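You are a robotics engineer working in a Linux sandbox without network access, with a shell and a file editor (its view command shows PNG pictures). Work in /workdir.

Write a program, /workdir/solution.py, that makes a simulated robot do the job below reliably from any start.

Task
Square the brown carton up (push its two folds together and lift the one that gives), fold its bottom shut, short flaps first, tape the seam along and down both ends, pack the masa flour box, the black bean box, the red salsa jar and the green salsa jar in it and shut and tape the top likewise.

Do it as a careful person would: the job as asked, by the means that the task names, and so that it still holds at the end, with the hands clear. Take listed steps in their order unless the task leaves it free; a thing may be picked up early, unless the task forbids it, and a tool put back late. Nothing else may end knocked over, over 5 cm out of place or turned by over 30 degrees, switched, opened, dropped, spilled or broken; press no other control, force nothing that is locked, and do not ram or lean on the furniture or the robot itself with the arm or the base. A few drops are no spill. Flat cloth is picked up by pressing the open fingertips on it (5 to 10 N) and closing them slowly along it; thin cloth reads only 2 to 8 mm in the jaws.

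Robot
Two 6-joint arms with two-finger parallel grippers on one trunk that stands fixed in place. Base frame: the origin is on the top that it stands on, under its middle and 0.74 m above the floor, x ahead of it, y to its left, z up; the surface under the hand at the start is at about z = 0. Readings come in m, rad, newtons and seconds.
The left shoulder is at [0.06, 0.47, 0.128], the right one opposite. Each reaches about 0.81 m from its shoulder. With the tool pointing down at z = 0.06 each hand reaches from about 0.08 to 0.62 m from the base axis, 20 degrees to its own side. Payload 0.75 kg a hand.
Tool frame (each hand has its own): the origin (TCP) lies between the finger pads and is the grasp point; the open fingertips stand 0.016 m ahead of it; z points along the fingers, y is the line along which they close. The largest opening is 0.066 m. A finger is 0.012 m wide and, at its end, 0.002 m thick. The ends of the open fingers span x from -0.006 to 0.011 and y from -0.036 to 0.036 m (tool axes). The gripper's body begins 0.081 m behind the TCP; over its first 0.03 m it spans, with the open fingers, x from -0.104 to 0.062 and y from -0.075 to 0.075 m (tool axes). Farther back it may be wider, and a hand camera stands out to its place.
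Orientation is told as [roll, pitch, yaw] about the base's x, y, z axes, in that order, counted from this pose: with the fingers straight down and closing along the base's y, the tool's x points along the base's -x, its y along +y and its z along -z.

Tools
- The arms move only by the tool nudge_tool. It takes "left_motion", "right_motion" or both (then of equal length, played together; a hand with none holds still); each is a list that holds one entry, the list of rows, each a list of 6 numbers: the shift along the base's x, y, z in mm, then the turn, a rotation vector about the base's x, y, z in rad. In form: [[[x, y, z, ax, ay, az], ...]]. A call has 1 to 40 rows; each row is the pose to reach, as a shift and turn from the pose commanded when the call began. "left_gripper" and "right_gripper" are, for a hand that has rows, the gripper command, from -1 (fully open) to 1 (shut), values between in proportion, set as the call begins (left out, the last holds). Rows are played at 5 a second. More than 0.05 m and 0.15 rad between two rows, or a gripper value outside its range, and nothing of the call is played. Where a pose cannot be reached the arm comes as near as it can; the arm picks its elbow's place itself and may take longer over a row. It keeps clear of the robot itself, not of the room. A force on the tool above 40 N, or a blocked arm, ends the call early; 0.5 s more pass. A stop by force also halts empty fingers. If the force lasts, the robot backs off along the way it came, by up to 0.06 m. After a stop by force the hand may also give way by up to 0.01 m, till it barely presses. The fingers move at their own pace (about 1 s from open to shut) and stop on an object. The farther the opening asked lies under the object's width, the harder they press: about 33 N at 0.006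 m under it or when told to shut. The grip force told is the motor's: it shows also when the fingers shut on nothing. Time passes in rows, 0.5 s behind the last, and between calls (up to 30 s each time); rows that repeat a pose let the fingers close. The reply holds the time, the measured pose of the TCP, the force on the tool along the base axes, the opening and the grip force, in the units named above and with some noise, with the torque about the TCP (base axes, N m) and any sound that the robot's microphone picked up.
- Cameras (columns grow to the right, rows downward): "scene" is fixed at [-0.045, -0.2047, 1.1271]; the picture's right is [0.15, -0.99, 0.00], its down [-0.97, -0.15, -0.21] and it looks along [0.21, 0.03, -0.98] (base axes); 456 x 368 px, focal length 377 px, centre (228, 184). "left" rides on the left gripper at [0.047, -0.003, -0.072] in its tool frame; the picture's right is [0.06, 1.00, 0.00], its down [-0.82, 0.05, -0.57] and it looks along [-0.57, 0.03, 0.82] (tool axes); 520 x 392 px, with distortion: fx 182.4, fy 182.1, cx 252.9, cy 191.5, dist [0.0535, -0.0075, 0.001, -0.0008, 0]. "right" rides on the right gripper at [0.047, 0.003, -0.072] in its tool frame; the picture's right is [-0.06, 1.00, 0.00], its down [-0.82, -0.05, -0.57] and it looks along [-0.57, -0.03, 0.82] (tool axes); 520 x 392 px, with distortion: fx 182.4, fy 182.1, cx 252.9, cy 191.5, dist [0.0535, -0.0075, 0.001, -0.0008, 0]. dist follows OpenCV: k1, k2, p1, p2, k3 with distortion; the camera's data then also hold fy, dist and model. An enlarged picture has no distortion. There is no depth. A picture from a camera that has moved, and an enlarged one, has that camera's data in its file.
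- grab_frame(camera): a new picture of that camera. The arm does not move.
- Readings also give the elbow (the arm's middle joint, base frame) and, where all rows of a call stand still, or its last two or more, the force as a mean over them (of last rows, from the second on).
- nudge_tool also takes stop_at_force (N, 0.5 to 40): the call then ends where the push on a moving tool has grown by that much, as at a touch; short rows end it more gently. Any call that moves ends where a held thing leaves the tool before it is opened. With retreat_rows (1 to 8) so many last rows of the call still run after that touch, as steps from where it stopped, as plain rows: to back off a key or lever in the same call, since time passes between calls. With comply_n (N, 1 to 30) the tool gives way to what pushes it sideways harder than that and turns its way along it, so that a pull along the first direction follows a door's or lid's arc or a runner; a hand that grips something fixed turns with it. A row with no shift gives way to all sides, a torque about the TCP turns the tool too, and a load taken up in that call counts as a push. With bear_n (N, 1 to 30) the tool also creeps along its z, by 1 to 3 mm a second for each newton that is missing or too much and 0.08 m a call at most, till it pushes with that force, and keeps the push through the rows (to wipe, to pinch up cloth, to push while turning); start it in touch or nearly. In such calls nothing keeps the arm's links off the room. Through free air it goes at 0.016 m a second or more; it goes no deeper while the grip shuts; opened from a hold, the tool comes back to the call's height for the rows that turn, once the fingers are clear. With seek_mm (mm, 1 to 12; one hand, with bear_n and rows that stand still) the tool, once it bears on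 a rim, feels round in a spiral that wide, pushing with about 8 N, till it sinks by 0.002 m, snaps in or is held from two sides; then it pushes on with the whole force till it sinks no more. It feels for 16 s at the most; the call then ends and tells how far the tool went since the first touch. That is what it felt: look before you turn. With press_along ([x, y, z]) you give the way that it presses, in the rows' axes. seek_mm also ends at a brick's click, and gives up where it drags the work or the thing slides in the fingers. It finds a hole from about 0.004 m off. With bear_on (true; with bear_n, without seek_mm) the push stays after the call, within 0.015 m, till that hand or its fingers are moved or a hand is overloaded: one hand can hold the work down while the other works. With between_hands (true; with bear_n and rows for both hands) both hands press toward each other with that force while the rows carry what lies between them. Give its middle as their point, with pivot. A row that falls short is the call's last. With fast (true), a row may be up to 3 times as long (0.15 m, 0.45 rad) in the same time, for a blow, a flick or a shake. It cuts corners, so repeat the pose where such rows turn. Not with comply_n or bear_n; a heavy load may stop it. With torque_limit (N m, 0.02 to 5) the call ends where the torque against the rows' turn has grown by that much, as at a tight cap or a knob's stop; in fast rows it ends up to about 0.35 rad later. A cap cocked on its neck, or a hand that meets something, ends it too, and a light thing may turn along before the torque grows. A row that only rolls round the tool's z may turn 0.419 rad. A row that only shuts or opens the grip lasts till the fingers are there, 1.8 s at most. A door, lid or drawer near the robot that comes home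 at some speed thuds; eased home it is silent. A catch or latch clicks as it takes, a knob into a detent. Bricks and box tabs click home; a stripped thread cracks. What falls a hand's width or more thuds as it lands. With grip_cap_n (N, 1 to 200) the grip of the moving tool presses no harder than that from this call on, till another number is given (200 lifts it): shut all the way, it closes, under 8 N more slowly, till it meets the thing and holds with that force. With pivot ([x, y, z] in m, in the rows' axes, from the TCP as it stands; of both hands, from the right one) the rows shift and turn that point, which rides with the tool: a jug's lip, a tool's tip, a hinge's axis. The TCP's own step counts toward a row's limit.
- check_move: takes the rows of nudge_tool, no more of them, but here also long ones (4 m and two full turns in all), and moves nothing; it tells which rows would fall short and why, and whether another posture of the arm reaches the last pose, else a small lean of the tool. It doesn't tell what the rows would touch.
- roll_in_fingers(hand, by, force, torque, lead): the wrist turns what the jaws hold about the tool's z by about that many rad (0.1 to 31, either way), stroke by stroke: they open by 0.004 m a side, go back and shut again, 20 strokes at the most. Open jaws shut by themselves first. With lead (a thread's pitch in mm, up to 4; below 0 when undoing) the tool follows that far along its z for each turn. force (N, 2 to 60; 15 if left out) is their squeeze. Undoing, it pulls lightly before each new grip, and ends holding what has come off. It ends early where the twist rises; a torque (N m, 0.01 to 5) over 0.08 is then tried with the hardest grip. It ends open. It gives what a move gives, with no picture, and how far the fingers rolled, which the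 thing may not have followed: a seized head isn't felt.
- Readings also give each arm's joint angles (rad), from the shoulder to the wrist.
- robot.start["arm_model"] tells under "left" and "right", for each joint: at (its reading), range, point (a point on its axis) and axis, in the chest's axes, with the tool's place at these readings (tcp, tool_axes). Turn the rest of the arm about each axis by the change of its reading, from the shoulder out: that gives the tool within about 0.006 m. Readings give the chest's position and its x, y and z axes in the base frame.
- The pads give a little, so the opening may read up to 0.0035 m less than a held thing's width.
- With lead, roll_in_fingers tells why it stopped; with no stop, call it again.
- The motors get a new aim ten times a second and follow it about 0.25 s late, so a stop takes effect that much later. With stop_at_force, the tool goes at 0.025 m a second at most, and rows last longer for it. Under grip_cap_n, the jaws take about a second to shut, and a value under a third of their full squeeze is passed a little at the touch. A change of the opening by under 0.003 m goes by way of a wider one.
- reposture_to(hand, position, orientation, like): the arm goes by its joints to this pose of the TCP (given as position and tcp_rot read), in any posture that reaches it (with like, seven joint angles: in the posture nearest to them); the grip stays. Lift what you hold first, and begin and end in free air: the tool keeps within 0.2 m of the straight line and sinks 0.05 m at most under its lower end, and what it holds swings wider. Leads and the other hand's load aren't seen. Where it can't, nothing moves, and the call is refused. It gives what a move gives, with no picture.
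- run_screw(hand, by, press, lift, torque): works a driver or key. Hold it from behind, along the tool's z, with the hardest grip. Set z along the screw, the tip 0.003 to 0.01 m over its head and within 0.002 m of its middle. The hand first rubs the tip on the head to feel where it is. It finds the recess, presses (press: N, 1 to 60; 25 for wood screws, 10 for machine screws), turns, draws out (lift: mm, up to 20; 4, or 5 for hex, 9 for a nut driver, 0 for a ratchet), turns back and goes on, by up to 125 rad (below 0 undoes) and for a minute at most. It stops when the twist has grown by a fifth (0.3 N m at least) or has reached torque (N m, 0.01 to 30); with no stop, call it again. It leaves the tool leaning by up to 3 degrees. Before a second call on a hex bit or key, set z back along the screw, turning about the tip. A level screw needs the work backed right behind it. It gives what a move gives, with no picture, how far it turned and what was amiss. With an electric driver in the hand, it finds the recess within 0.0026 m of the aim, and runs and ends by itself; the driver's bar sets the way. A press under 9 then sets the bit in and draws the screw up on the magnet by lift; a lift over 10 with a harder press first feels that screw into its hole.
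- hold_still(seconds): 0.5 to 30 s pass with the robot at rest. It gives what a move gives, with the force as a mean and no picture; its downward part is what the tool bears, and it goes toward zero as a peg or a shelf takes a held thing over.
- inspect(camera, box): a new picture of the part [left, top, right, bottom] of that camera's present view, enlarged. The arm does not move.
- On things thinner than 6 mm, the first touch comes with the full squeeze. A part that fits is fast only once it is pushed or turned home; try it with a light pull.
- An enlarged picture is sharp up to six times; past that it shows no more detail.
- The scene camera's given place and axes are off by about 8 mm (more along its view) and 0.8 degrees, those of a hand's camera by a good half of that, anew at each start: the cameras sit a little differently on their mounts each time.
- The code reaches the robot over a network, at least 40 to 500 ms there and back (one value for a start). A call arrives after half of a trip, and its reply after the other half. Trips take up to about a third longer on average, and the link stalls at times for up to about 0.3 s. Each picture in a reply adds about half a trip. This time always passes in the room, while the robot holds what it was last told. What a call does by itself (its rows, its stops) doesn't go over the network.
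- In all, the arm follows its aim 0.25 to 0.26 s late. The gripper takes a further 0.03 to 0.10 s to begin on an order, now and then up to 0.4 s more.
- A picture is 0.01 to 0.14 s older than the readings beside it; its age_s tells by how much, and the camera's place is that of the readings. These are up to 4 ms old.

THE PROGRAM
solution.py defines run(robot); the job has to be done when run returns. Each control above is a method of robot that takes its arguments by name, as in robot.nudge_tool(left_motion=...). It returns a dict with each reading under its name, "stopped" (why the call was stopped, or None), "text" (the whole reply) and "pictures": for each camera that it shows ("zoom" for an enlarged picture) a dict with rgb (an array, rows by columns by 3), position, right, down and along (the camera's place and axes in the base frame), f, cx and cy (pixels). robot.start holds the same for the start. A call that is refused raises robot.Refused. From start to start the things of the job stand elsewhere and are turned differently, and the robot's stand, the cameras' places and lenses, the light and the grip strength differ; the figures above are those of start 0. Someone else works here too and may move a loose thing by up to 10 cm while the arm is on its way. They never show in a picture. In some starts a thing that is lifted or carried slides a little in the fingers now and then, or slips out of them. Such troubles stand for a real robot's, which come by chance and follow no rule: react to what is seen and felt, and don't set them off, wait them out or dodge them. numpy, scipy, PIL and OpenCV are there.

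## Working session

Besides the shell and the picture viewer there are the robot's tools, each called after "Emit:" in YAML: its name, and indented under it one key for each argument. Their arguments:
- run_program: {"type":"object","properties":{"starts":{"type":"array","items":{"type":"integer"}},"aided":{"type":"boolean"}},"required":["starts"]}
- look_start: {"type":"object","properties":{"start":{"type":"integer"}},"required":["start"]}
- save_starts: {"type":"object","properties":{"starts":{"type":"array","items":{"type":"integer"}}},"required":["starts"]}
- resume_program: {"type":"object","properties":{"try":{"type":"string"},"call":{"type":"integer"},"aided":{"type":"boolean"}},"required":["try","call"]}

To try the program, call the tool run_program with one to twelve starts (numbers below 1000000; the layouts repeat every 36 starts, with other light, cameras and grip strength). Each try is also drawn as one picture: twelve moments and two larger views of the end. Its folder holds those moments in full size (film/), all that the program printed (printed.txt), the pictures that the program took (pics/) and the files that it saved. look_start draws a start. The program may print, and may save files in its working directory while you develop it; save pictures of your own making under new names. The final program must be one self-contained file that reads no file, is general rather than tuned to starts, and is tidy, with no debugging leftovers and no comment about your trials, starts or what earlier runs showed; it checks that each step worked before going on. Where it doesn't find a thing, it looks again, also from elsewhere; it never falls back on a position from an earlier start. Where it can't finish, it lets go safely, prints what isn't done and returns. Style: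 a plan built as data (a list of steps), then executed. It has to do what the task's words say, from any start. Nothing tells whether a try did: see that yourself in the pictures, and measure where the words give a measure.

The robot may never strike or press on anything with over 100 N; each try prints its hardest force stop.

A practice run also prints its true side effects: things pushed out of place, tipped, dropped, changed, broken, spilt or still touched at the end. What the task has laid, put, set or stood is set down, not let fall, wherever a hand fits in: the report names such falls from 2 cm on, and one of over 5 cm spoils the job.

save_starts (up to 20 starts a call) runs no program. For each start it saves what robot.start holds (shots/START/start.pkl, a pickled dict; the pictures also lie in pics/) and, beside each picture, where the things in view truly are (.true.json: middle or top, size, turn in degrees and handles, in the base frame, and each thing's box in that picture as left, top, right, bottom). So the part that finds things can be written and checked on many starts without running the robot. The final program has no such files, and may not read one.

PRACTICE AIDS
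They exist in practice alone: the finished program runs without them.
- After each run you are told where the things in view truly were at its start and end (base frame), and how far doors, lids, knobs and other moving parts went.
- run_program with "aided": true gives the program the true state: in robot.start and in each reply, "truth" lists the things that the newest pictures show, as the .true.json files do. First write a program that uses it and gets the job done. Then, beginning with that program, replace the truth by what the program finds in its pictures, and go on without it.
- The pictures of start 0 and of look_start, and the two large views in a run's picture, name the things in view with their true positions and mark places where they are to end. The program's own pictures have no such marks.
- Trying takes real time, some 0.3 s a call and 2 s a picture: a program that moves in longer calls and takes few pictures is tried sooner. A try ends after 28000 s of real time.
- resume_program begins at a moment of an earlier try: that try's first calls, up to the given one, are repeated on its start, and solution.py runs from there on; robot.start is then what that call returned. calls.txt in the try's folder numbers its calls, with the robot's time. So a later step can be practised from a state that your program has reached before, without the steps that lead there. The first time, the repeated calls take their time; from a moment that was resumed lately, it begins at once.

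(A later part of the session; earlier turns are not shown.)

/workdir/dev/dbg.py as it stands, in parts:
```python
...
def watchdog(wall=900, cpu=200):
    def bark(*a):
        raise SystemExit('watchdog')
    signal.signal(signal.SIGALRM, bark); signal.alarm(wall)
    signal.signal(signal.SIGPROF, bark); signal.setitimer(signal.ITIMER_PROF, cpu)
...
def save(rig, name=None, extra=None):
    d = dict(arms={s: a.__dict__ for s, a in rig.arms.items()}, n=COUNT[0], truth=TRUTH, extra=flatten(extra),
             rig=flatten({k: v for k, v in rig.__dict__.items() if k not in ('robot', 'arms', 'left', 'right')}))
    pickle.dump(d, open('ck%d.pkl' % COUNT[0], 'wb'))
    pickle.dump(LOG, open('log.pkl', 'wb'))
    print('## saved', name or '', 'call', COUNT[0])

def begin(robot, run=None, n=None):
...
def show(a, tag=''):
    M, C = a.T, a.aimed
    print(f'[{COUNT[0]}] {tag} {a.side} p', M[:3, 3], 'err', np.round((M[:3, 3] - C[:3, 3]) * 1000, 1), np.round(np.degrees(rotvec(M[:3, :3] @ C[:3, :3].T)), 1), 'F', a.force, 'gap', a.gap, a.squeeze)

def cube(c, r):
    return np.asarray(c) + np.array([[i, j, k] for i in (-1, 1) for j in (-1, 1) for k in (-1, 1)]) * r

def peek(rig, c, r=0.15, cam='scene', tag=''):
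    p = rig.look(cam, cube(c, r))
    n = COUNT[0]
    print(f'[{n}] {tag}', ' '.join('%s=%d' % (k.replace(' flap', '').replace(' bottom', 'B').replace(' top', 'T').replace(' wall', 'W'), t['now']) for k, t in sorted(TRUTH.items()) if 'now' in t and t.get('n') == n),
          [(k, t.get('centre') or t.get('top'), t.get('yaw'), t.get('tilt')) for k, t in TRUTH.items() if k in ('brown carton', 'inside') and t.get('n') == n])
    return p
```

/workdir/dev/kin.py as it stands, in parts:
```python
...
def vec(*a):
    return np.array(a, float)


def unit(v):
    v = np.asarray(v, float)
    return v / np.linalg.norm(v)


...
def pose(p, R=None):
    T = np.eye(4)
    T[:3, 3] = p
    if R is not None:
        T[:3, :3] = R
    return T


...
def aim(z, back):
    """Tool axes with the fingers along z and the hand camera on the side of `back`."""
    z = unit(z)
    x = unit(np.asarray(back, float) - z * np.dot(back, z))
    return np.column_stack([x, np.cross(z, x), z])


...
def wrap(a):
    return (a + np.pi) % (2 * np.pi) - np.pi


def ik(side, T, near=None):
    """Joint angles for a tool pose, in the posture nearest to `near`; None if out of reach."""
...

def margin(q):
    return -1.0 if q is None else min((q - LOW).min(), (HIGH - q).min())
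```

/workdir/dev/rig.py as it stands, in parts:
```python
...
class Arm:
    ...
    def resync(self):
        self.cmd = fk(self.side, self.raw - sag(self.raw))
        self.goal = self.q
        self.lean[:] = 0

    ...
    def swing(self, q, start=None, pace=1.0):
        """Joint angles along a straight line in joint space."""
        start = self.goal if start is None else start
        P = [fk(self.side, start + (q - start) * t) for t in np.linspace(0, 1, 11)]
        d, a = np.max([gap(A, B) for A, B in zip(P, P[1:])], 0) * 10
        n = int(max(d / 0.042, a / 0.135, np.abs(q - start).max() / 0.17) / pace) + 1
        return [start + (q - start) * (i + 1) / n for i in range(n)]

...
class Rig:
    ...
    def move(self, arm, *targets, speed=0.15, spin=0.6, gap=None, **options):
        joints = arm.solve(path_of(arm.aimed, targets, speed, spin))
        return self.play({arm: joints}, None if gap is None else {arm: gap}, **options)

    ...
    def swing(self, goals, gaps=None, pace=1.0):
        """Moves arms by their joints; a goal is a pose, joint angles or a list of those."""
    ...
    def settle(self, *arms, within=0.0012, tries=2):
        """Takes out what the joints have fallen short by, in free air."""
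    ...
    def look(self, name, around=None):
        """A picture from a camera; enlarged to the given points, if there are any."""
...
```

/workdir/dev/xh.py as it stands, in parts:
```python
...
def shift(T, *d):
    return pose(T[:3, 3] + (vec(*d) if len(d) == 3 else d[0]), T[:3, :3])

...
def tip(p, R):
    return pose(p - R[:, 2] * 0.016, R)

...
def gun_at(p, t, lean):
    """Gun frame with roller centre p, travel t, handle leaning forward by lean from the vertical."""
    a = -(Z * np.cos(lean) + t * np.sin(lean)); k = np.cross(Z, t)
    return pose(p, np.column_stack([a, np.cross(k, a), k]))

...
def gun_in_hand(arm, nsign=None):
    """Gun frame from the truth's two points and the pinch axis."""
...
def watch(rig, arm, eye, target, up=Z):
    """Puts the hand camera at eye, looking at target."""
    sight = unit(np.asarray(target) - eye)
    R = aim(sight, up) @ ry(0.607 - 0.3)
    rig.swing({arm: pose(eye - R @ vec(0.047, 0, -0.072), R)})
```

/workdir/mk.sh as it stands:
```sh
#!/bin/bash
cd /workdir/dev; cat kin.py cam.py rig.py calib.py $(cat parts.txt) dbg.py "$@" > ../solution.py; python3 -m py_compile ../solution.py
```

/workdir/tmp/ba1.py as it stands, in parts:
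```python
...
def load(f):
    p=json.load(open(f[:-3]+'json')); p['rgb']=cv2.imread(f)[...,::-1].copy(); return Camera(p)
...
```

View /workdir/tmp/m.png

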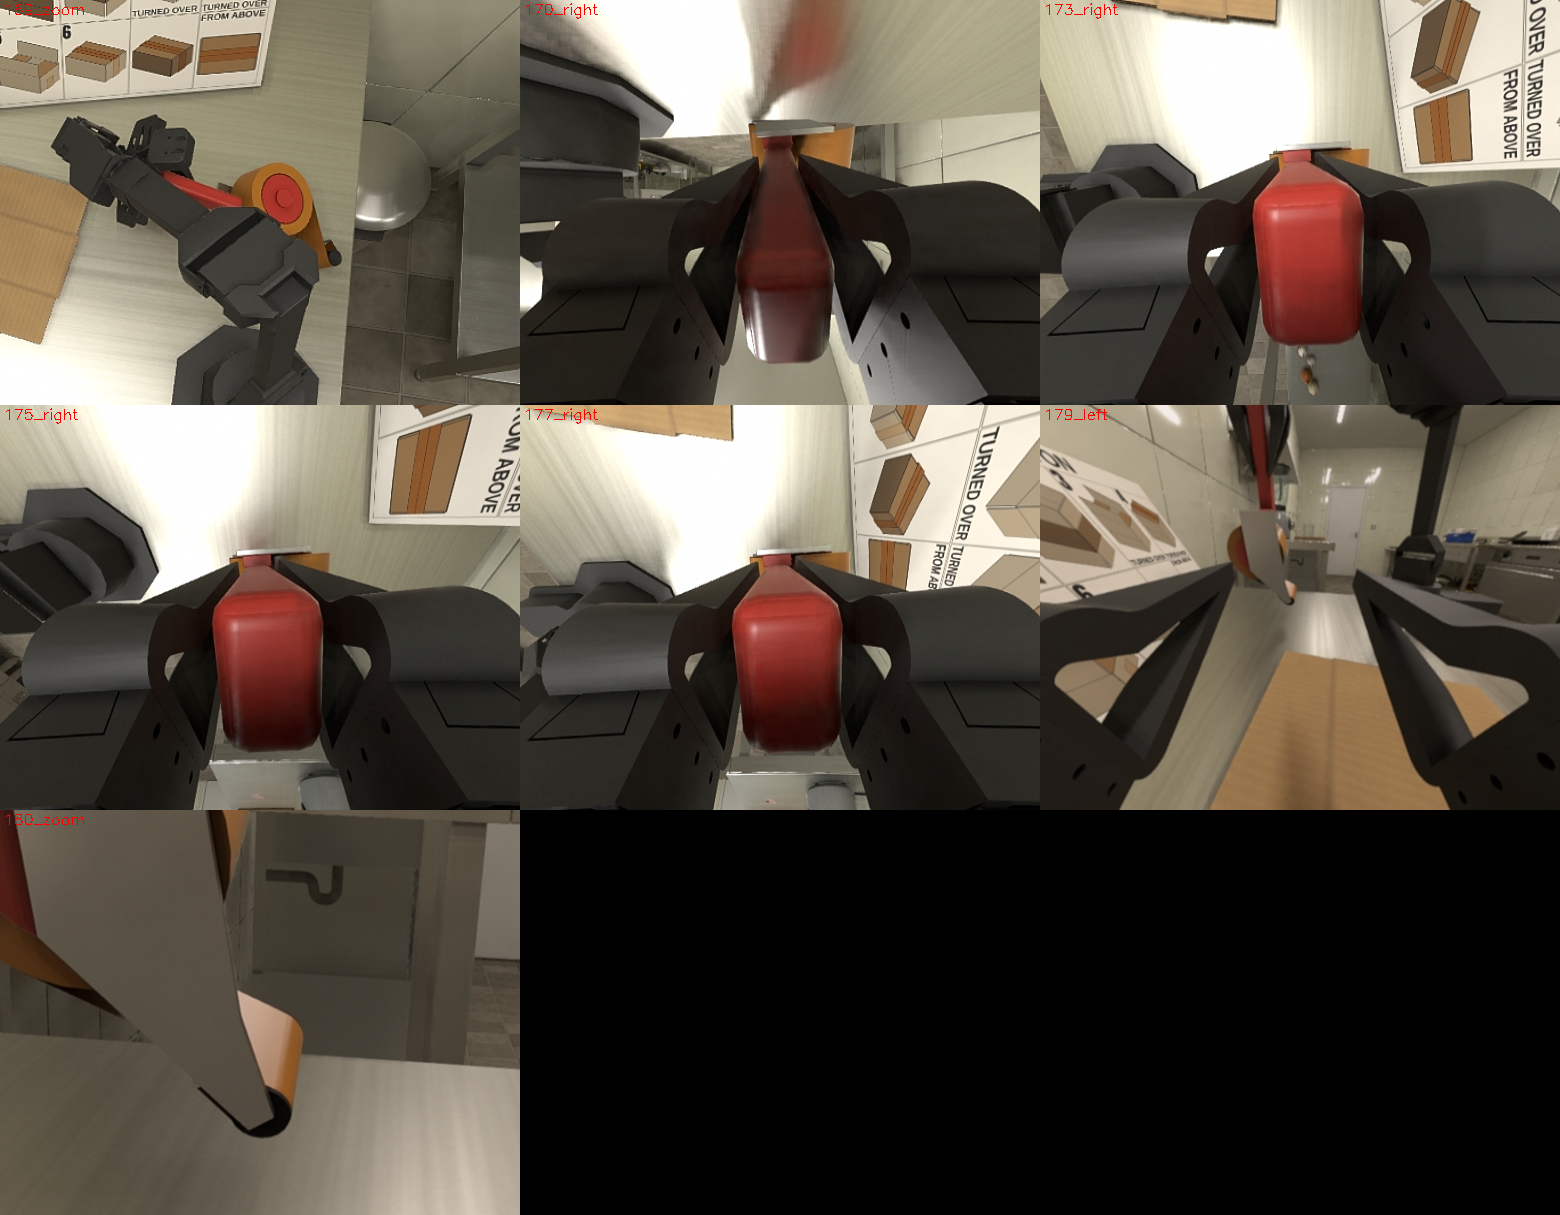

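View /workdir/runs/014_start0/film.png

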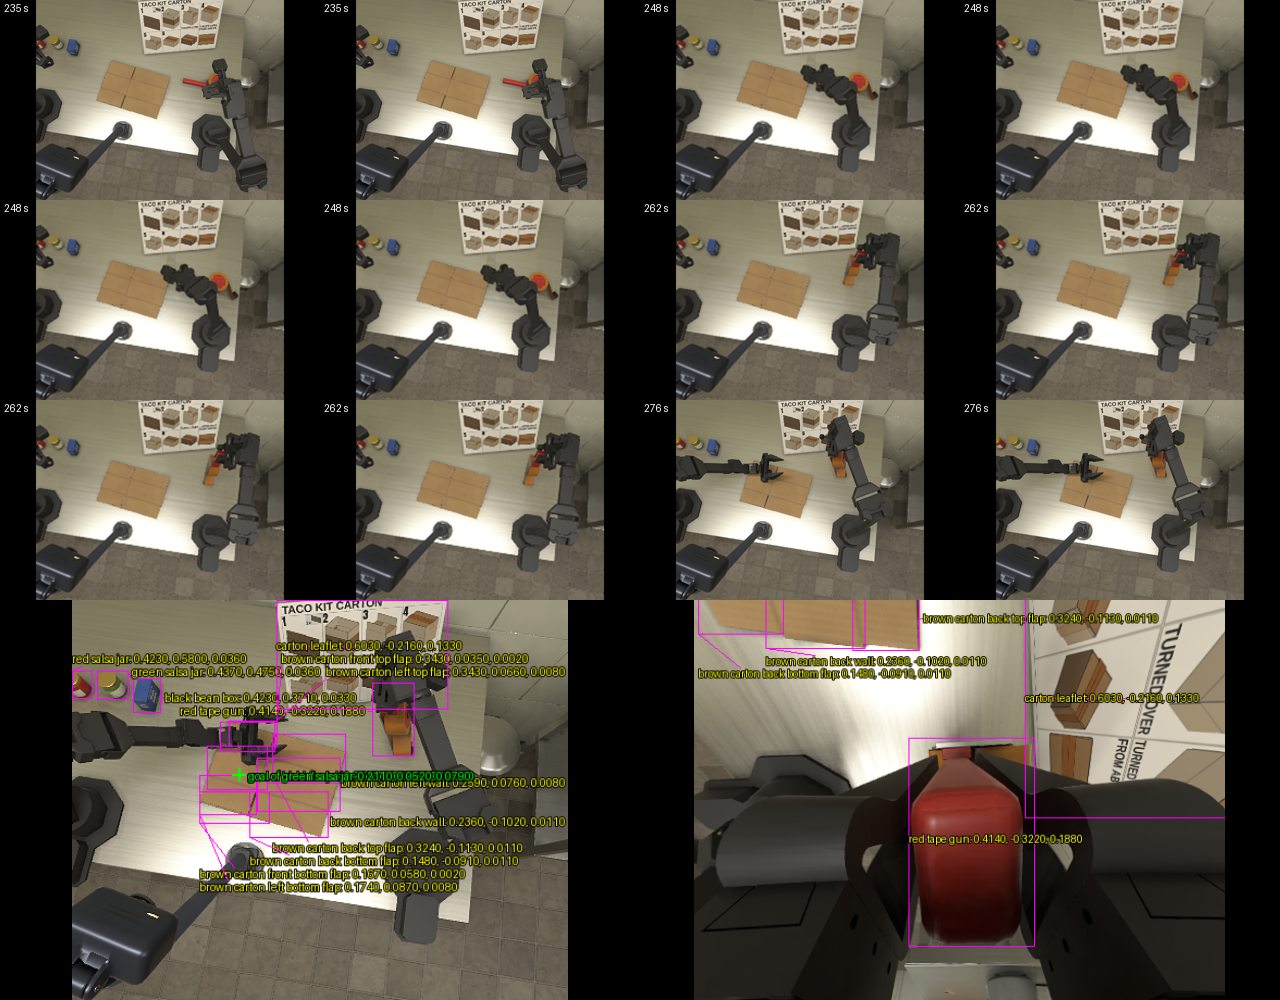

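```bash
cd /workdir/dev; cat > e8.py <<'EOF'
def run(robot):
    watchdog(600)
    rig, (G, H) = begin(robot, 14, 142)
    L, R = rig.left, rig.right
    L.resync(); rig.move(L, shift(L.T, 0, 0.03, 0.08))
    watch(rig, L, vec(0.40, -0.02, 0.20), vec(0.30, -0.30, 0.0))
    t = vec(0, 1, 0)
    def go(y, z, lean, tag, cam=True, **k):
        T = gun_at(vec(0.31, y, z), t, np.radians(lean)) @ H
        rig.move(R, T, speed=0.05, spin=0.4, **k); show(R, tag)
        if cam:
            peek(rig, vec(0.31, y - 0.02, 0.03), 0.06, 'left'); gun_in_hand(R)
    go(-0.38, 0.04, 10, 'above'); rig.settle(R)
    G, H = gun_in_hand(R)
    go(-0.38, 0.016, 10, 'near', False); rig.settle(R)
    go(-0.38, 0.009, 10, 'touch')
    save(rig, extra=(G, H))
    go(-0.34, 0.009, 10, 'roll')
    go(-0.28, 0.009, 10, 'roll')
    save(rig, extra=(G, H))
    go(-0.26, 0.03, 10, 'lift')
    go(-0.24, 0.03, -20, 'tilt')
    go(-0.23, 0.03, -45, 'tilt')
    go(-0.22, 0.04, -60, 'tilt')
    go(-0.19, 0.06, -60, 'away')
    peek(rig, vec(0.31, -0.3, 0), 0.12)
    save(rig, extra=(G, H))
EOF
../mk.sh xh.py e8.py
```

```text
(no output)
```

Emit:
resume_program:
  try: "014_start0"
  call: 142
  aided: true

```text
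start 0: the program crashed; ended at 279 s after 2 calls; force stops 1, the hardest at 40 N; side effects: kit gun is still touched; picture: runs/015_start0/film.png
truly, at the start (base frame, m): masa flour box middle [0.235, 0.176, 0.038], turned 149.0 degrees; brown carton inside top [0.012, -0.191, 0.079], turned -89.0 degrees; black bean box middle [0.312, -0.132, 0.033], turned 86.0 degrees; red salsa jar middle [0.41, 0.084, 0.036], turned 130.0 degrees; green salsa jar middle [0.223, -0.033, 0.036], turned 179.0 degrees; red tape gun middle [0.328, -0.435, 0.029], turned -87.0 degrees; brown carton back top flap middle [0.147, -0.339, 0.011], turned to 0.0 degrees (shut 90.0, open 0.0); brown carton back wall middle [0.058, -0.34, 0.011], turned to 178.0 degrees (shut 90.0, open 0.0); brown carton front top flap middle [0.145, -0.189, 0.002], turned to 0.0 degrees (shut 90.0, open 0.0); brown carton left top flap middle [0.141, -0.159, 0.008], turned to 0.0 degrees (shut 90.0, open 0.0); brown carton back bottom flap middle [-0.031, -0.341, 0.011], turned to 0.0 degrees (shut 90.0, open 0.0); carton leaflet middle [0.603, -0.216, 0.133], turned -76.0 degrees; brown carton left wall middle [0.056, -0.16, 0.008], turned to 2.0 degrees (shut 90.0, open 0.0)
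truly, at the end (base frame, m): brown carton middle [0.255, 0.046, 0.002], turned -97.0 degrees; masa flour box middle [0.387, 0.669, 0.038], turned 178.0 degrees; brown carton inside top [0.211, 0.052, 0.079], turned -97.0 degrees; black bean box middle [0.423, 0.371, 0.033], turned -179.0 degrees; red salsa jar middle [0.423, 0.58, 0.036], turned -166.0 degrees; green salsa jar middle [0.437, 0.475, 0.036], turned -109.0 degrees; red tape gun middle [0.413, -0.322, 0.187], turned -93.0 degrees; brown carton back top flap middle [0.324, -0.114, 0.011], turned to -0.1 degrees (shut 90.0, open 0.0); brown carton front top flap middle [0.343, 0.035, 0.002], turned to 0.0 degrees (shut 90.0, open 0.0); brown carton left top flap middle [0.343, 0.065, 0.008], turned to 0.3 degrees (shut 90.0, open 0.0); brown carton back wall middle [0.236, -0.103, 0.011], turned to 178.0 degrees (shut 90.0, open 0.0); brown carton left wall middle [0.259, 0.076, 0.008], turned to 2.0 degrees (shut 90.0, open 0.0); carton leaflet middle [0.603, -0.216, 0.133], turned -76.0 degrees; brown carton back bottom flap middle [0.148, -0.091, 0.011], turned to 0.0 degrees (shut 90.0, open 0.0); brown carton front bottom flap middle [0.167, 0.057, 0.002], turned to 0.1 degrees (shut 90.0, open 0.0); brown carton left bottom flap middle [0.174, 0.087, 0.008], turned to 0.0 degrees (shut 90.0, open 0.0)
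truly, parts that move: brown carton back top flap turns from 90 (shut) to 0 (open) degrees: 0 at the start, -0.1 to 0 on the way, -0.1 at the end; brown carton back wall turns from 90 (shut) to 0 (open) degrees: 178 at the start, 178 to 178 on the way, 178 at the end; brown carton front top flap turns from 90 (shut) to 0 (open) degrees: 0 at the start, 0 to 0.1 on the way, 0 at the end; brown carton left top flap turns from 90 (shut) to 0 (open) degrees: 0 at the start, 0 to 0.3 on the way, 0.3 at the end; brown carton back bottom flap turns from 90 (shut) to 0 (open) degrees: 0 at the start, 0 to 0 on the way, 0 at the end; brown carton left wall turns from 90 (shut) to 0 (open) degrees: 2 at the start, 2 to 2 on the way, 2 at the end; brown carton left bottom flap turns from 90 (shut) to 0 (open) degrees: 0 at the start, 0 to 0 on the way, 0 at the end; brown carton front bottom flap turns from 90 (shut) to 0 (open) degrees: 0.1 at the start, 0.1 to 0.1 on the way, 0.1 at the end
Traceback (most recent call last):
  File "solution.py", line 708, in run
    go(-0.38, 0.04, 10, 'above'); rig.settle(R)
    ~~^^^^^^^^^^^^^^^^^^^^^^^^^^
  File "solution.py", line 705, in go
    rig.move(R, T, speed=0.05, spin=0.4, **k); show(R, tag)
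    ~~~~~~~~^^^^^^^^^^^^^^^^^^^^^^^^^^^^^^^^^
  File "solution.py", line 315, in move
    joints = arm.solve(path_of(arm.aimed, targets, speed, spin))
  File "solution.py", line 243, in solve
    raise Trouble('the %s arm cannot reach %s' % (self.side, np.round(T[:3, 3], 3)))
<run_path>.Trouble: the right arm cannot reach [ 0.346 -0.341  0.278]
```

```bash
cd /workdir; ./mont.py last right,left,zoom 4 400 1:
```

```text
Traceback (most recent call last):
  File "/workdir/./mont.py", line 23, in <module>
    cv2.imwrite('/workdir/tmp/m.png', np.vstack([np.hstack(ims[i:i + cols]) for i in range(0, len(ims), cols)]))
                                      ~~~~~~~~~^^^^^^^^^^^^^^^^^^^^^^^^^^^^^^^^^^^^^^^^^^^^^^^^^^^^^^^^^^^^^^^^
    return _nx.concatenate(arrs, 0, dtype=dtype, casting=casting)
           ~~~~~~~~~~~~~~~^^^^^^^^^^^^^^^^^^^^^^^^^^^^^^^^^^^^^^^
ValueError: need at least one array to concatenate
```

View /workdir/tmp/m.png

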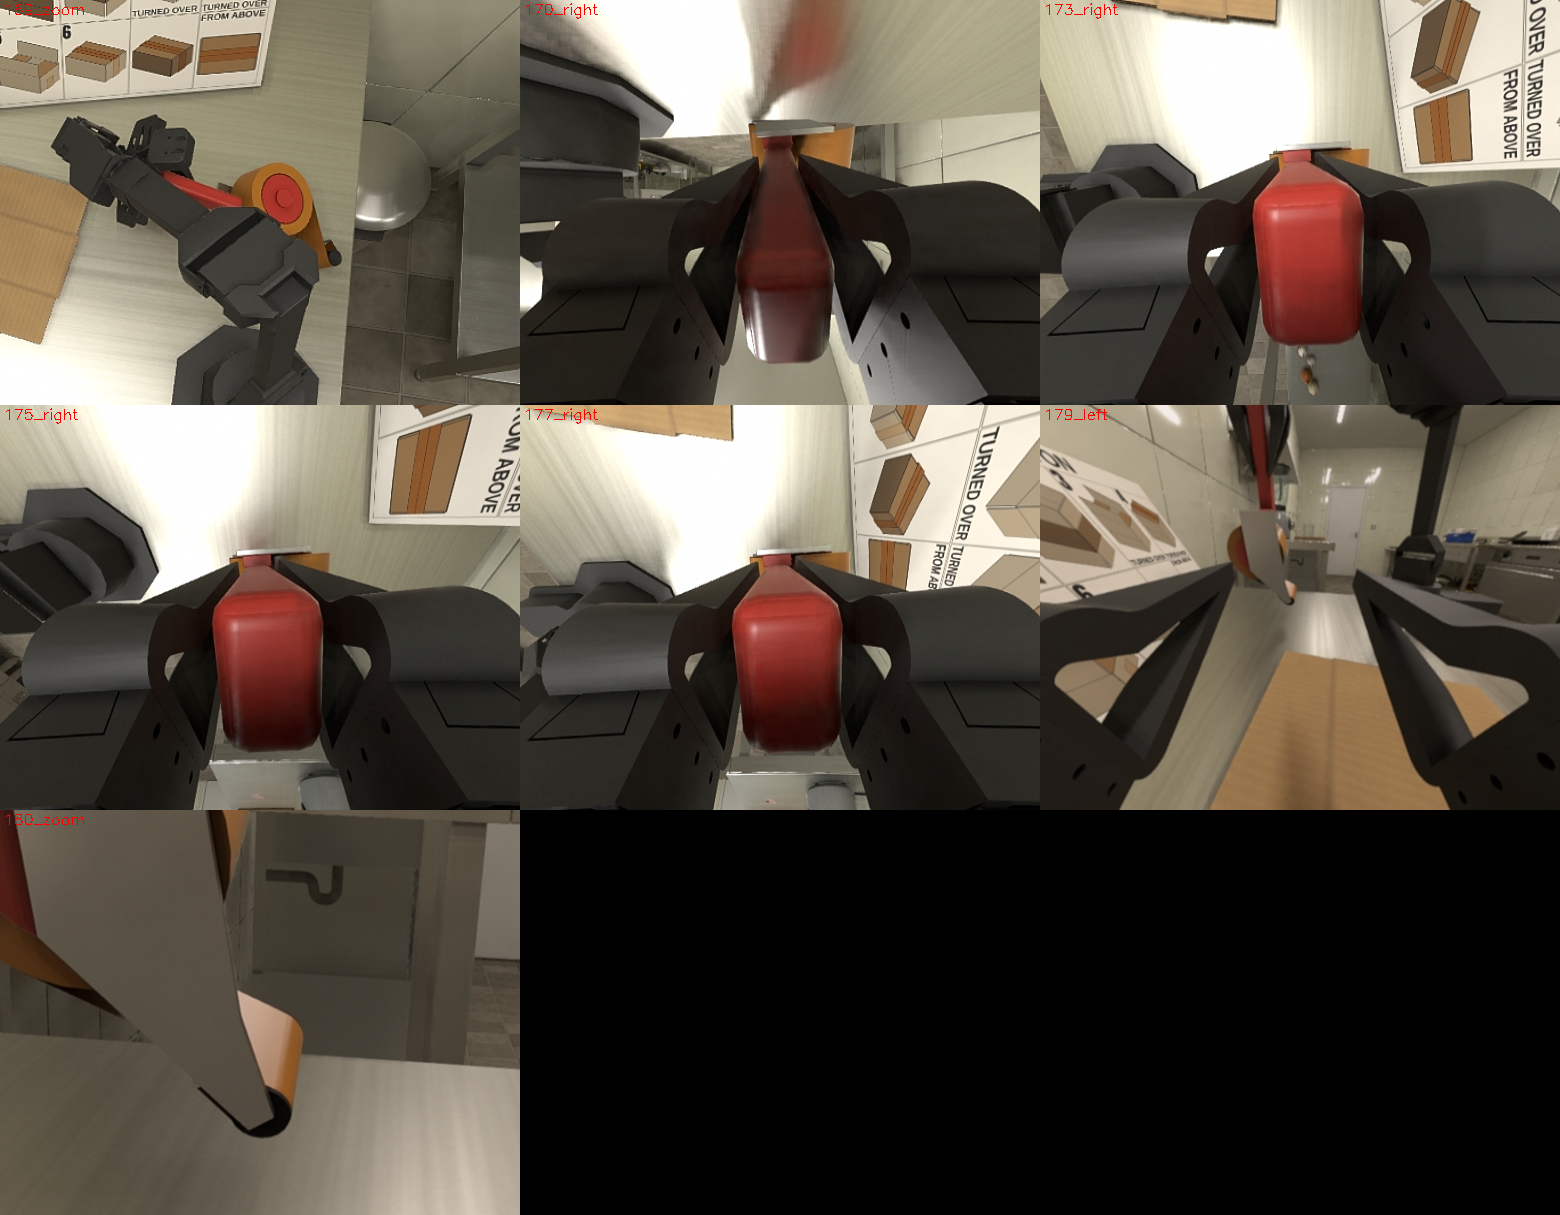

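```bash
cd /workdir; cat > dry.py <<'EOF'
#!/usr/bin/env python3
"""Kinematic dry run of solution.py (experiments with truth from a checkpoint): reach errors only."""
import sys, os, pickle, numpy as np, runpy, io, contextlib
os.makedirs('/workdir/tmp/dry', exist_ok=True); os.chdir('/workdir/tmp/dry')
g = {'__name__': 'sol'}; exec(compile(open('/workdir/solution.py').read(), 'solution.py', 'exec'), g)
start = pickle.load(open('/workdir/shots/0/start.pkl', 'rb'))
class Robot:
    start = start
    class Refused(Exception): pass
def call(self, name, **args):
    g['COUNT'][0] += 1
    if name == 'nudge_tool':
        for a in self.arms.values():
            a.raw = a.goal - a.offset; a.told = g['fk'](a.side, a.raw)
        return {'text': '', 'stopped': None}
    cam = args.get('camera', 'scene')
    return {'pictures': {cam: start['pictures'][cam], 'zoom': start['pictures'][cam]}, 'text': '', 'stopped': None}
g['Rig'].call = call
g['save'] = lambda *a, **k: None
out = io.StringIO()
try:
    with contextlib.redirect_stdout(out):
        g['run'](Robot())
    print(out.getvalue() if len(sys.argv) > 1 else '', 'dry run OK, calls', g['COUNT'][0])
except BaseException:
    print(out.getvalue()[-600:]); raise
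EOF
chmod +x dry.py; cd dev; python3 - <<'EOF'
s=open('kin.py').read()
s=s.replace('''def margin(q):''','''def postures(side, T):
    """All joint angles within the limits for a tool pose."""
    q = ik(side, T)
    if q is None:
        return []
    flipped = vec(*q[:3], wrap(q[3] + np.pi), -q[4], wrap(q[5] + np.pi))
    return [p for p in (q, flipped) if margin(p) > 0]


def margin(q):''')
open('kin.py','w').write(s)
s=open('e8.py').read()
s=s.replace("t = vec(0, 1, 0)","t = vec(0, -1, 0)").replace("vec(0.31, y, z)","vec(0.31, -0.52 - y, z)").replace("vec(0.31, y - 0.02, 0.03)","vec(0.31, -0.52 - y + 0.02, 0.03)")
open('e8.py','w').write(s)
EOF
../mk.sh xh.py e8.py; ../dry.py 2>&1 | tail -5
```

```text
 dry run OK, calls 164
```

```bash
cd /workdir/dev; cat > e8.py <<'EOF'
def run(robot):
    watchdog(600)
    rig, (G, H) = begin(robot, 14, 142)
    L, R = rig.left, rig.right
    L.resync(); rig.move(L, shift(L.T, 0, 0.03, 0.08))
    watch(rig, L, vec(0.33, -0.05, 0.20), vec(0.33, -0.36, 0.0))
    rig.move(R, gun_at(vec(0.28, -0.36, 0.05), -Y, 0) @ H, gun_at(vec(0.28, -0.38, 0.05), X, 0) @ H)
    t = X
    def go(x, z, lean, tag, cam=True, **k):
        T = gun_at(vec(x, -0.38, z), t, np.radians(lean)) @ H
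        rig.move(R, T, speed=0.05, spin=0.4, **k); show(R, tag)
        if cam:
            peek(rig, vec(x - 0.02, -0.38, 0.03), 0.06, 'left'); gun_in_hand(R)
    go(0.28, 0.04, 5, 'above'); rig.settle(R)
    if 'dry' not in os.getcwd(): G, H = gun_in_hand(R)
    go(0.28, 0.016, 5, 'near', False); rig.settle(R)
    go(0.28, 0.009, 5, 'touch')
    save(rig, extra=(G, H))
    go(0.32, 0.009, 5, 'roll')
    go(0.38, 0.009, 5, 'roll')
    save(rig, extra=(G, H))
    go(0.40, 0.03, 0, 'lift')
    go(0.42, 0.03, -20, 'tilt')
    go(0.43, 0.03, -45, 'tilt')
    go(0.44, 0.04, -60, 'tilt')
    go(0.47, 0.06, -60, 'away')
    peek(rig, vec(0.35, -0.38, 0), 0.12)
    save(rig, extra=(G, H))
EOF
../mk.sh xh.py e8.py; ../dry.py 2>&1 | tail -5
```

```text
 dry run OK, calls 165
```

Emit:
resume_program:
  try: "014_start0"
  call: 142
  aided: true

```text
start 0: the program ran to its end; ended at 313 s after 25 calls; force stops 0; side effects: kit gun is still touched; picture: runs/016_start0/film.png
truly, at the start (base frame, m): masa flour box middle [0.235, 0.176, 0.038], turned 149.0 degrees; brown carton inside top [0.012, -0.191, 0.079], turned -89.0 degrees; black bean box middle [0.312, -0.132, 0.033], turned 86.0 degrees; red salsa jar middle [0.41, 0.084, 0.036], turned 130.0 degrees; green salsa jar middle [0.223, -0.033, 0.036], turned 179.0 degrees; red tape gun middle [0.328, -0.435, 0.029], turned -87.0 degrees; brown carton back top flap middle [0.147, -0.339, 0.011], turned to 0.0 degrees (shut 90.0, open 0.0); brown carton back wall middle [0.058, -0.34, 0.011], turned to 178.0 degrees (shut 90.0, open 0.0); brown carton front top flap middle [0.145, -0.189, 0.002], turned to 0.0 degrees (shut 90.0, open 0.0); brown carton left top flap middle [0.141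, -0.159, 0.008], turned to 0.0 degrees (shut 90.0, open 0.0); brown carton back bottom flap middle [-0.031, -0.341, 0.011], turned to 0.0 degrees (shut 90.0, open 0.0); carton leaflet middle [0.603, -0.216, 0.133], turned -76.0 degrees; brown carton left wall middle [0.056, -0.16, 0.008], turned to 2.0 degrees (shut 90.0, open 0.0)
truly, at the end (base frame, m): brown carton inside top [0.211, 0.052, 0.079], turned -97.0 degrees; black bean box middle [0.423, 0.371, 0.033], turned -179.0 degrees; red salsa jar middle [0.423, 0.58, 0.036], turned -166.0 degrees; green salsa jar middle [0.437, 0.475, 0.036], turned -109.0 degrees; red tape gun middle [0.316, -0.379, 0.08], turned 0.0 degrees; brown carton back top flap middle [0.324, -0.114, 0.011], turned to -0.1 degrees (shut 90.0, open 0.0); brown carton back wall middle [0.236, -0.103, 0.011], turned to 178.0 degrees (shut 90.0, open 0.0); brown carton left top flap middle [0.343, 0.065, 0.008], turned to 0.3 degrees (shut 90.0, open 0.0); brown carton back bottom flap middle [0.148, -0.091, 0.011], turned to 0.0 degrees (shut 90.0, open 0.0); brown carton left wall middle [0.259, 0.076, 0.008], turned to 2.0 degrees (shut 90.0, open 0.0); brown carton front bottom flap middle [0.167, 0.057, 0.002], turned to 0.1 degrees (shut 90.0, open 0.0); brown carton left bottom flap middle [0.174, 0.087, 0.008], turned to 0.0 degrees (shut 90.0, open 0.0); carton leaflet middle [0.603, -0.216, 0.133], turned -76.0 degrees
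truly, parts that move: brown carton back top flap turns from 90 (shut) to 0 (open) degrees: 0 at the start, -0.1 to 0 on the way, -0.1 at the end; brown carton back wall turns from 90 (shut) to 0 (open) degrees: 178 at the start, 178 to 178 on the way, 178 at the end; brown carton front top flap turns from 90 (shut) to 0 (open) degrees: 0 at the start, 0 to 0 on the way, 0 at the end; brown carton left top flap turns from 90 (shut) to 0 (open) degrees: 0 at the start, 0 to 0.3 on the way, 0.3 at the end; brown carton back bottom flap turns from 90 (shut) to 0 (open) degrees: 0 at the start, 0 to 0 on the way, 0 at the end; brown carton left wall turns from 90 (shut) to 0 (open) degrees: 2 at the start, 2 to 2 on the way, 2 at the end; brown carton front bottom flap turns from 90 (shut) to 0 (open) degrees: 0.1 at the start, 0.1 to 0.1 on the way, 0.1 at the end; brown carton left bottom flap turns from 90 (shut) to 0 (open) degrees: 0 at the start, 0 to 0 on the way, 0 at the end
3] gap 0.0217 33.1
[154]  backB=0 backT=0 backW=178 frontB=0 frontT=0 leftB=0 leftT=0 leftW=2 [('inside', [0.211, 0.052, 0.079], -97.0, None)]
  gun: roller [ 0.3233 -0.3811  0.013 ] grip at [-0.2354  0.0383 -0.0063] alpha 20.5 pitch -1.1 gap 0.0217
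[155] roll right p [ 0.3615 -0.3848  0.2508] err [-0.8  0.5  3.2] [ 0.2 -0.9  0.4] F [-7.5 -4.2  0.5] gap 0.0217 33.0
[156]  backB=0 backT=0 backW=178 frontB=0 frontT=0 leftB=0 leftT=0 leftW=2 [('inside', [0.211, 0.052, 0.079], -97.0, None)]
  gun: roller [ 0.3833 -0.38    0.013 ] grip at [-0.2356  0.0387 -0.0068] alpha 20.6 pitch -1.1 gap 0.0217
## saved  call 156
[157] lift right p [ 0.3627 -0.3847  0.2608] err [ 1.2  0.6 -5.4] [-0.3  0.6  0.1] F [ 1.3 -0.4 -8.2] gap 0.0217 32.7
[158]  backB=0 backT=0 backW=178 frontB=0 frontT=0 leftB=0 leftT=0 leftW=2 [('inside', [0.211, 0.052, 0.079], -97.0, None)]
  gun: roller [ 0.3987 -0.3813  0.0247] grip at [-0.2357  0.0383 -0.0057] alpha 21.0 pitch -1.3 gap 0.0217
[159] tilt right p [ 0.3027 -0.3843  0.237 ] err [-0.4  1.  -1.7] [ 0.1  0.8 -0. ] F [5.4 4.1 0.1] gap 0.0217 32.7
[160]  backB=0 backT=0 backW=178 frontB=0 frontT=0 leftB=0 leftT=0 leftW=2 [('inside', [0.211, 0.052, 0.079], -97.0, None)]
  gun: roller [ 0.4158 -0.379   0.0261] grip at [-0.2363  0.0376 -0.0053] alpha 21.2 pitch -1.4 gap 0.0217
[161] tilt right p [ 0.2322 -0.3857  0.1688] err [-3.6 -0.4 -1. ] [-0.1  0.9 -0.3] F [ 3.1  2.7 -1.2] gap 0.0217 32.2
[162]  backB=0 backT=0 backW=178 frontB=0 frontT=0 leftB=0 leftT=0 leftW=2 [('inside', [0.211, 0.052, 0.079], -97.0, None)]
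  gun: roller [ 0.4233 -0.3827  0.0246] grip at [-0.2365  0.037  -0.0057] alpha 20.9 pitch -0.8 gap 0.0217
[163] tilt right p [ 0.2165 -0.3818  0.1335] err [0.2 3.5 8.7] [ 0.7 -1.7  0.1] F [-3.7  1.5 15. ] gap 0.0218 33.0
[164]  backB=0 backT=0 backW=178 frontB=0 frontT=0 leftB=0 leftT=0 leftW=2 [('inside', [0.211, 0.052, 0.079], -97.0, None)]
  gun: roller [ 0.4415 -0.3766  0.0535] grip at [-0.236   0.0364 -0.0058] alpha 20.7 pitch -4.1 gap 0.0218
[165] away right p [ 0.2421 -0.3854  0.1432] err [-4.2 -0.1 -1.6] [ 0.1  0.8 -0.2] F [-2.4 -0.5 -6.9] gap 0.0216 33.4
[166]  backB=0 backT=0 backW=178 frontB=0 frontT=0 leftB=0 leftT=0 leftW=2 [('inside', [0.211, 0.052, 0.079], -97.0, None)]
  gun: roller [ 0.4649 -0.3777  0.0548] grip at [-0.2367  0.0384 -0.0054] alpha 22.0 pitch -0.2 gap 0.0216
[167]  backB=0 backT=0 backW=178 frontB=0 frontT=0 leftB=0 leftT=0 leftW=2 [('inside', [0.211, 0.052, 0.079], -97.0, None)]
## saved  call 167
```

```bash
cd /workdir; ./mont.py last right,left,zoom 4 400 1:
```

```text
/workdir/runs/016_start0 10
```

View /workdir/tmp/m.png

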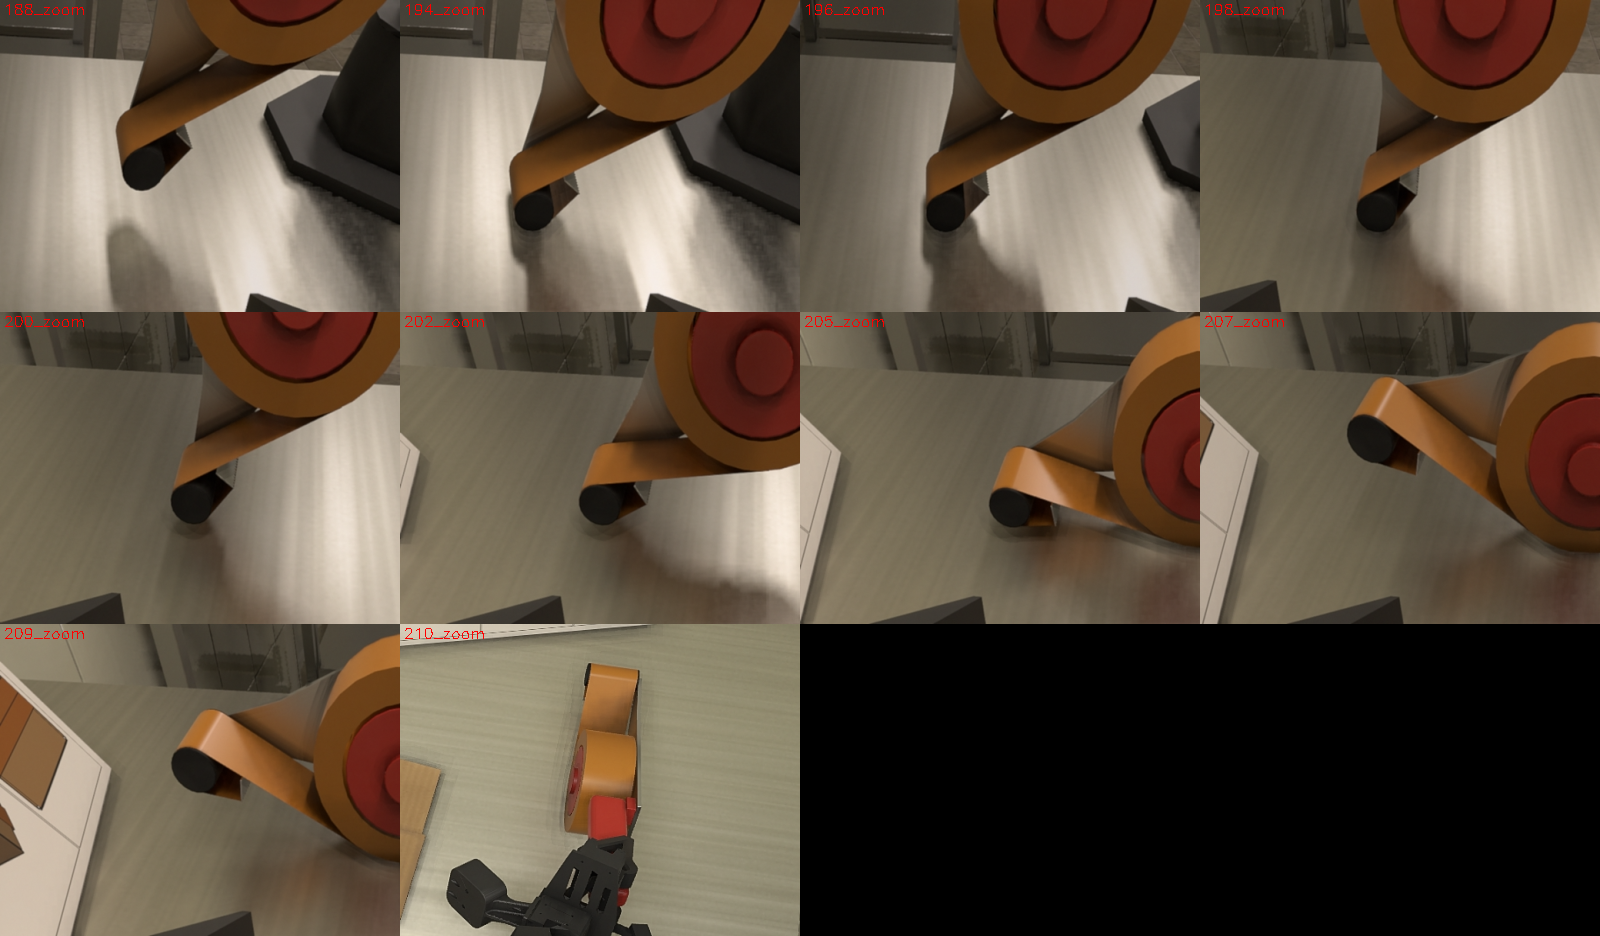

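```bash
cd /workdir/dev; cat > e8.py <<'EOF'
def run(robot):
    watchdog(600)
    rig, (G, H) = begin(robot, 14, 142)
    L, R = rig.left, rig.right
    L.resync(); rig.move(L, shift(L.T, 0, 0.03, 0.08))
    RL = aim(vec(0, -0.75, -1), Y)
    rig.swing({L: tip(vec(0.33, 0.13, 0.04), RL)}); rig.settle(L)
    rig.move(L, tip(vec(0.33, 0.13, 0.008), RL), speed=0.04); show(L)
    t = unit(vec(1, 0.25, 0)); p0 = vec(0.19, -0.15, 0)
    rig.move(R, gun_at(vec(0.28, -0.30, 0.05), -Y, 0) @ H, gun_at(p0 + 0.05 * Z, t, 0) @ H)
    def go(s, z, lean, tag, cam=True, **k):
        T = gun_at(p0 + s * t + (z + 0.0115) * Z, t, np.radians(lean)) @ H
        rig.move(R, T, speed=0.05, spin=0.4, **k); show(R, tag)
        if cam:
            rig.look('left', cube(p0 + (s - 0.02) * t + 0.03 * Z, 0.05)); gun_in_hand(R)
    go(0, 0.04, 5, 'above'); rig.settle(R)
    if 'dry' not in os.getcwd(): G, H = gun_in_hand(R)
    go(0, 0.016, 5, 'near', False); rig.settle(R)
    go(0, 0.009, 5, 'touch')
    save(rig, extra=(G, H))
    go(0.03, 0.009, 5, 'roll')
    go(0.08, 0.009, 5, 'roll')
    save(rig, extra=(G, H))
    go(0.10, 0.03, 0, 'lift')
    go(0.12, 0.04, -20, 'tilt')
    go(0.13, 0.04, -40, 'tilt')
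    go(0.14, 0.04, -50, 'tilt')
    go(0.17, 0.06, -50, 'away')
    peek(rig, vec(0.28, -0.13, 0), 0.12)
    save(rig, extra=(G, H))
EOF
../mk.sh xh.py e8.py; ../dry.py 2>&1 | tail -5
```

```text
 dry run OK, calls 166
```

Emit:
resume_program:
  try: "014_start0"
  call: 142
  aided: true

```text
start 0: the program ran to its end; ended at 319 s after 27 calls; force stops 0; side effects: kit carton left is still touched; kit gun is still touched; picture: runs/017_start0/film.png
truly, at the start (base frame, m): masa flour box middle [0.235, 0.176, 0.038], turned 149.0 degrees; brown carton inside top [0.012, -0.191, 0.079], turned -89.0 degrees; black bean box middle [0.312, -0.132, 0.033], turned 86.0 degrees; red salsa jar middle [0.41, 0.084, 0.036], turned 130.0 degrees; green salsa jar middle [0.223, -0.033, 0.036], turned 179.0 degrees; red tape gun middle [0.328, -0.435, 0.029], turned -87.0 degrees; brown carton back top flap middle [0.147, -0.339, 0.011], turned to 0.0 degrees (shut 90.0, open 0.0); brown carton back wall middle [0.058, -0.34, 0.011], turned to 178.0 degrees (shut 90.0, open 0.0); brown carton front top flap middle [0.145, -0.189, 0.002], turned to 0.0 degrees (shut 90.0, open 0.0); brown carton left top flap middle [0.141, -0.159, 0.008], turned to 0.0 degrees (shut 90.0, open 0.0); brown carton back bottom flap middle [-0.031, -0.341, 0.011], turned to 0.0 degrees (shut 90.0, open 0.0); carton leaflet middle [0.603, -0.216, 0.133], turned -76.0 degrees; brown carton left wall middle [0.056, -0.16, 0.008], turned to 2.0 degrees (shut 90.0, open 0.0)
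truly, at the end (base frame, m): masa flour box middle [0.387, 0.669, 0.038], turned 178.0 degrees; brown carton inside top [0.211, 0.052, 0.079], turned -97.0 degrees; black bean box middle [0.423, 0.371, 0.033], turned -179.0 degrees; red salsa jar middle [0.423, 0.58, 0.036], turned -166.0 degrees; green salsa jar middle [0.437, 0.475, 0.036], turned -109.0 degrees; brown carton left top flap middle [0.343, 0.065, 0.008], turned to 0.3 degrees (shut 90.0, open 0.0); brown carton left wall middle [0.259, 0.076, 0.008], turned to 2.0 degrees (shut 90.0, open 0.0); brown carton front top flap middle [0.343, 0.035, 0.002], turned to 0.0 degrees (shut 90.0, open 0.0); red tape gun middle [0.211, -0.146, 0.119], turned 15.0 degrees; brown carton left bottom flap middle [0.175, 0.087, 0.008], turned to 0.0 degrees (shut 90.0, open 0.0); brown carton front bottom flap middle [0.167, 0.057, 0.002], turned to 0.1 degrees (shut 90.0, open 0.0); brown carton right bottom flap middle [0.148, -0.122, 0.004], turned to -0.0 degrees (shut 90.0, open 0.0); brown carton back bottom flap middle [0.148, -0.091, 0.011], turned to 0.0 degrees (shut 90.0, open 0.0); brown carton back wall middle [0.236, -0.103, 0.011], turned to 178.0 degrees (shut 90.0, open 0.0); brown carton back top flap middle [0.324, -0.114, 0.011], turned to -0.1 degrees (shut 90.0, open 0.0)
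truly, parts that move: brown carton back top flap turns from 90 (shut) to 0 (open) degrees: 0 at the start, -0.1 to 0 on the way, -0.1 at the end; brown carton back wall turns from 90 (shut) to 0 (open) degrees: 178 at the start, 178 to 178 on the way, 178 at the end; brown carton front top flap turns from 90 (shut) to 0 (open) degrees: 0 at the start, 0 to 0 on the way, 0 at the end; brown carton left top flap turns from 90 (shut) to 0 (open) degrees: 0 at the start, 0 to 0.3 on the way, 0.3 at the end; brown carton back bottom flap turns from 90 (shut) to 0 (open) degrees: 0 at the start, 0 to 0 on the way, 0 at the end; brown carton left wall turns from 90 (shut) to 0 (open) degrees: 2 at the start, 2 to 2 on the way, 2 at the end; brown carton front bottom flap turns from 90 (shut) to 0 (open) degrees: 0.1 at the start, 0.1 to 0.1 on the way, 0.1 at the end; brown carton left bottom flap turns from 90 (shut) to 0 (open) degrees: 0 at the start, 0 to 0 on the way, 0 at the end
58] err [-0.6  0.6  5. ] [ 0.4 -0.4 -0.3] F [ 0.7 -0.3  3.7] gap 0.0655 0.4
[147] above right p [ 0.1741 -0.1617  0.2872] err [-3.2  0.8 -2.9] [ 0.6 -0.3 -0.1] F [ -3.2  -9.  -10.4] gap 0.0217 32.7
  gun: roller [ 0.1883 -0.1509  0.0498] grip at [-0.2354  0.0353 -0.0053] alpha 20.8 pitch -1.2 gap 0.0217
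  gun: roller [ 0.1928 -0.1555  0.0528] grip at [-0.235   0.036  -0.0054] alpha 20.3 pitch -1.1 gap 0.0217
[150] near right p [ 0.1772 -0.1572  0.2639] err [ 0.8  1.7 -0.9] [-0.3  0.2  0.1] F [2.8 7.5 0.7] gap 0.0217 33.0
[153] touch right p [ 0.1773 -0.1599  0.262 ] err [ 0.9 -1.   4.3] [ 0.3 -0.5 -0.3] F [1.5 8.3 6.1] gap 0.0217 32.7
  gun: roller [ 0.1923 -0.1477  0.0249] grip at [-0.2352  0.0358 -0.0044] alpha 21.1 pitch -1.2 gap 0.0217
## saved  call 154
[155] roll right p [ 0.2045 -0.1546  0.2626] err [-1.  -3.   4.8] [ 0.4 -0.6 -0.2] F [-5.1 -9.1 -7. ] gap 0.0217 32.9
  gun: roller [ 0.2197 -0.1415  0.0249] grip at [-0.2357  0.0358 -0.0051] alpha 21.0 pitch -1.1 gap 0.0217
[157] roll right p [ 0.2536 -0.1421  0.2623] err [-0.4 -2.5  4.5] [ 0.8 -0.6 -0. ] F [-4.8 -9.2 -7. ] gap 0.0217 32.8
  gun: roller [ 0.269 -0.128  0.025] grip at [-0.2355  0.0358 -0.0055] alpha 20.7 pitch -1.0 gap 0.0217
## saved  call 158
[159] lift right p [ 0.2555 -0.1403  0.271 ] err [ 2.1 -0.6 -5.5] [-0.8  0.5  0.1] F [ 1.  -0.2 -8.5] gap 0.0217 33.0
  gun: roller [ 0.287  -0.1289  0.0356] grip at [-0.235   0.0359 -0.0058] alpha 20.3 pitch -1.4 gap 0.0217
[161] tilt right p [ 0.1956 -0.1538  0.2589] err [-1.3  0.1 -1.1] [-0.4  0.6  0.1] F [ 2.4 10.2  0.5] gap 0.0217 33.1
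  gun: roller [ 0.3028 -0.1209  0.0494] grip at [-0.2348  0.0363 -0.005 ] alpha 20.7 pitch -1.0 gap 0.0217
[163] tilt right p [ 0.1408 -0.1692  0.2082] err [-3.3 -2.2 -0.2] [-0.5  0.9  0.1] F [ 0.   6.2 -1.7] gap 0.0217 32.5
  gun: roller [ 0.3103 -0.1202  0.0485] grip at [-0.2352  0.0364 -0.0042] alpha 21.0 pitch -1.2 gap 0.0217
[165] tilt right p [ 0.1274 -0.1743  0.1775] err [-2.6 -3.7  2.4] [-0.1  1.2  0.3] F [1.1 1.  0.3] gap 0.0217 33.1
  gun: roller [ 0.3202 -0.1201  0.0499] grip at [-0.2347  0.0357 -0.0045] alpha 20.2 pitch -1.1 gap 0.0217
[167] away right p [ 0.1549 -0.166   0.1933] err [-4.2 -2.7 -1.7] [-0.6  0.8  0.3] F [ 0.8 -2.1 -8.4] gap 0.0217 33.0
  gun: roller [ 0.3484 -0.1098  0.0677] grip at [-0.2345  0.037  -0.0051] alpha 20.8 pitch -0.4 gap 0.0217
[169]  backB=0 backT=0 backW=178 frontB=0 frontT=0 leftB=0 leftT=0 leftW=2 [('inside', [0.211, 0.052, 0.079], -97.0, None)]
## saved  call 169
```

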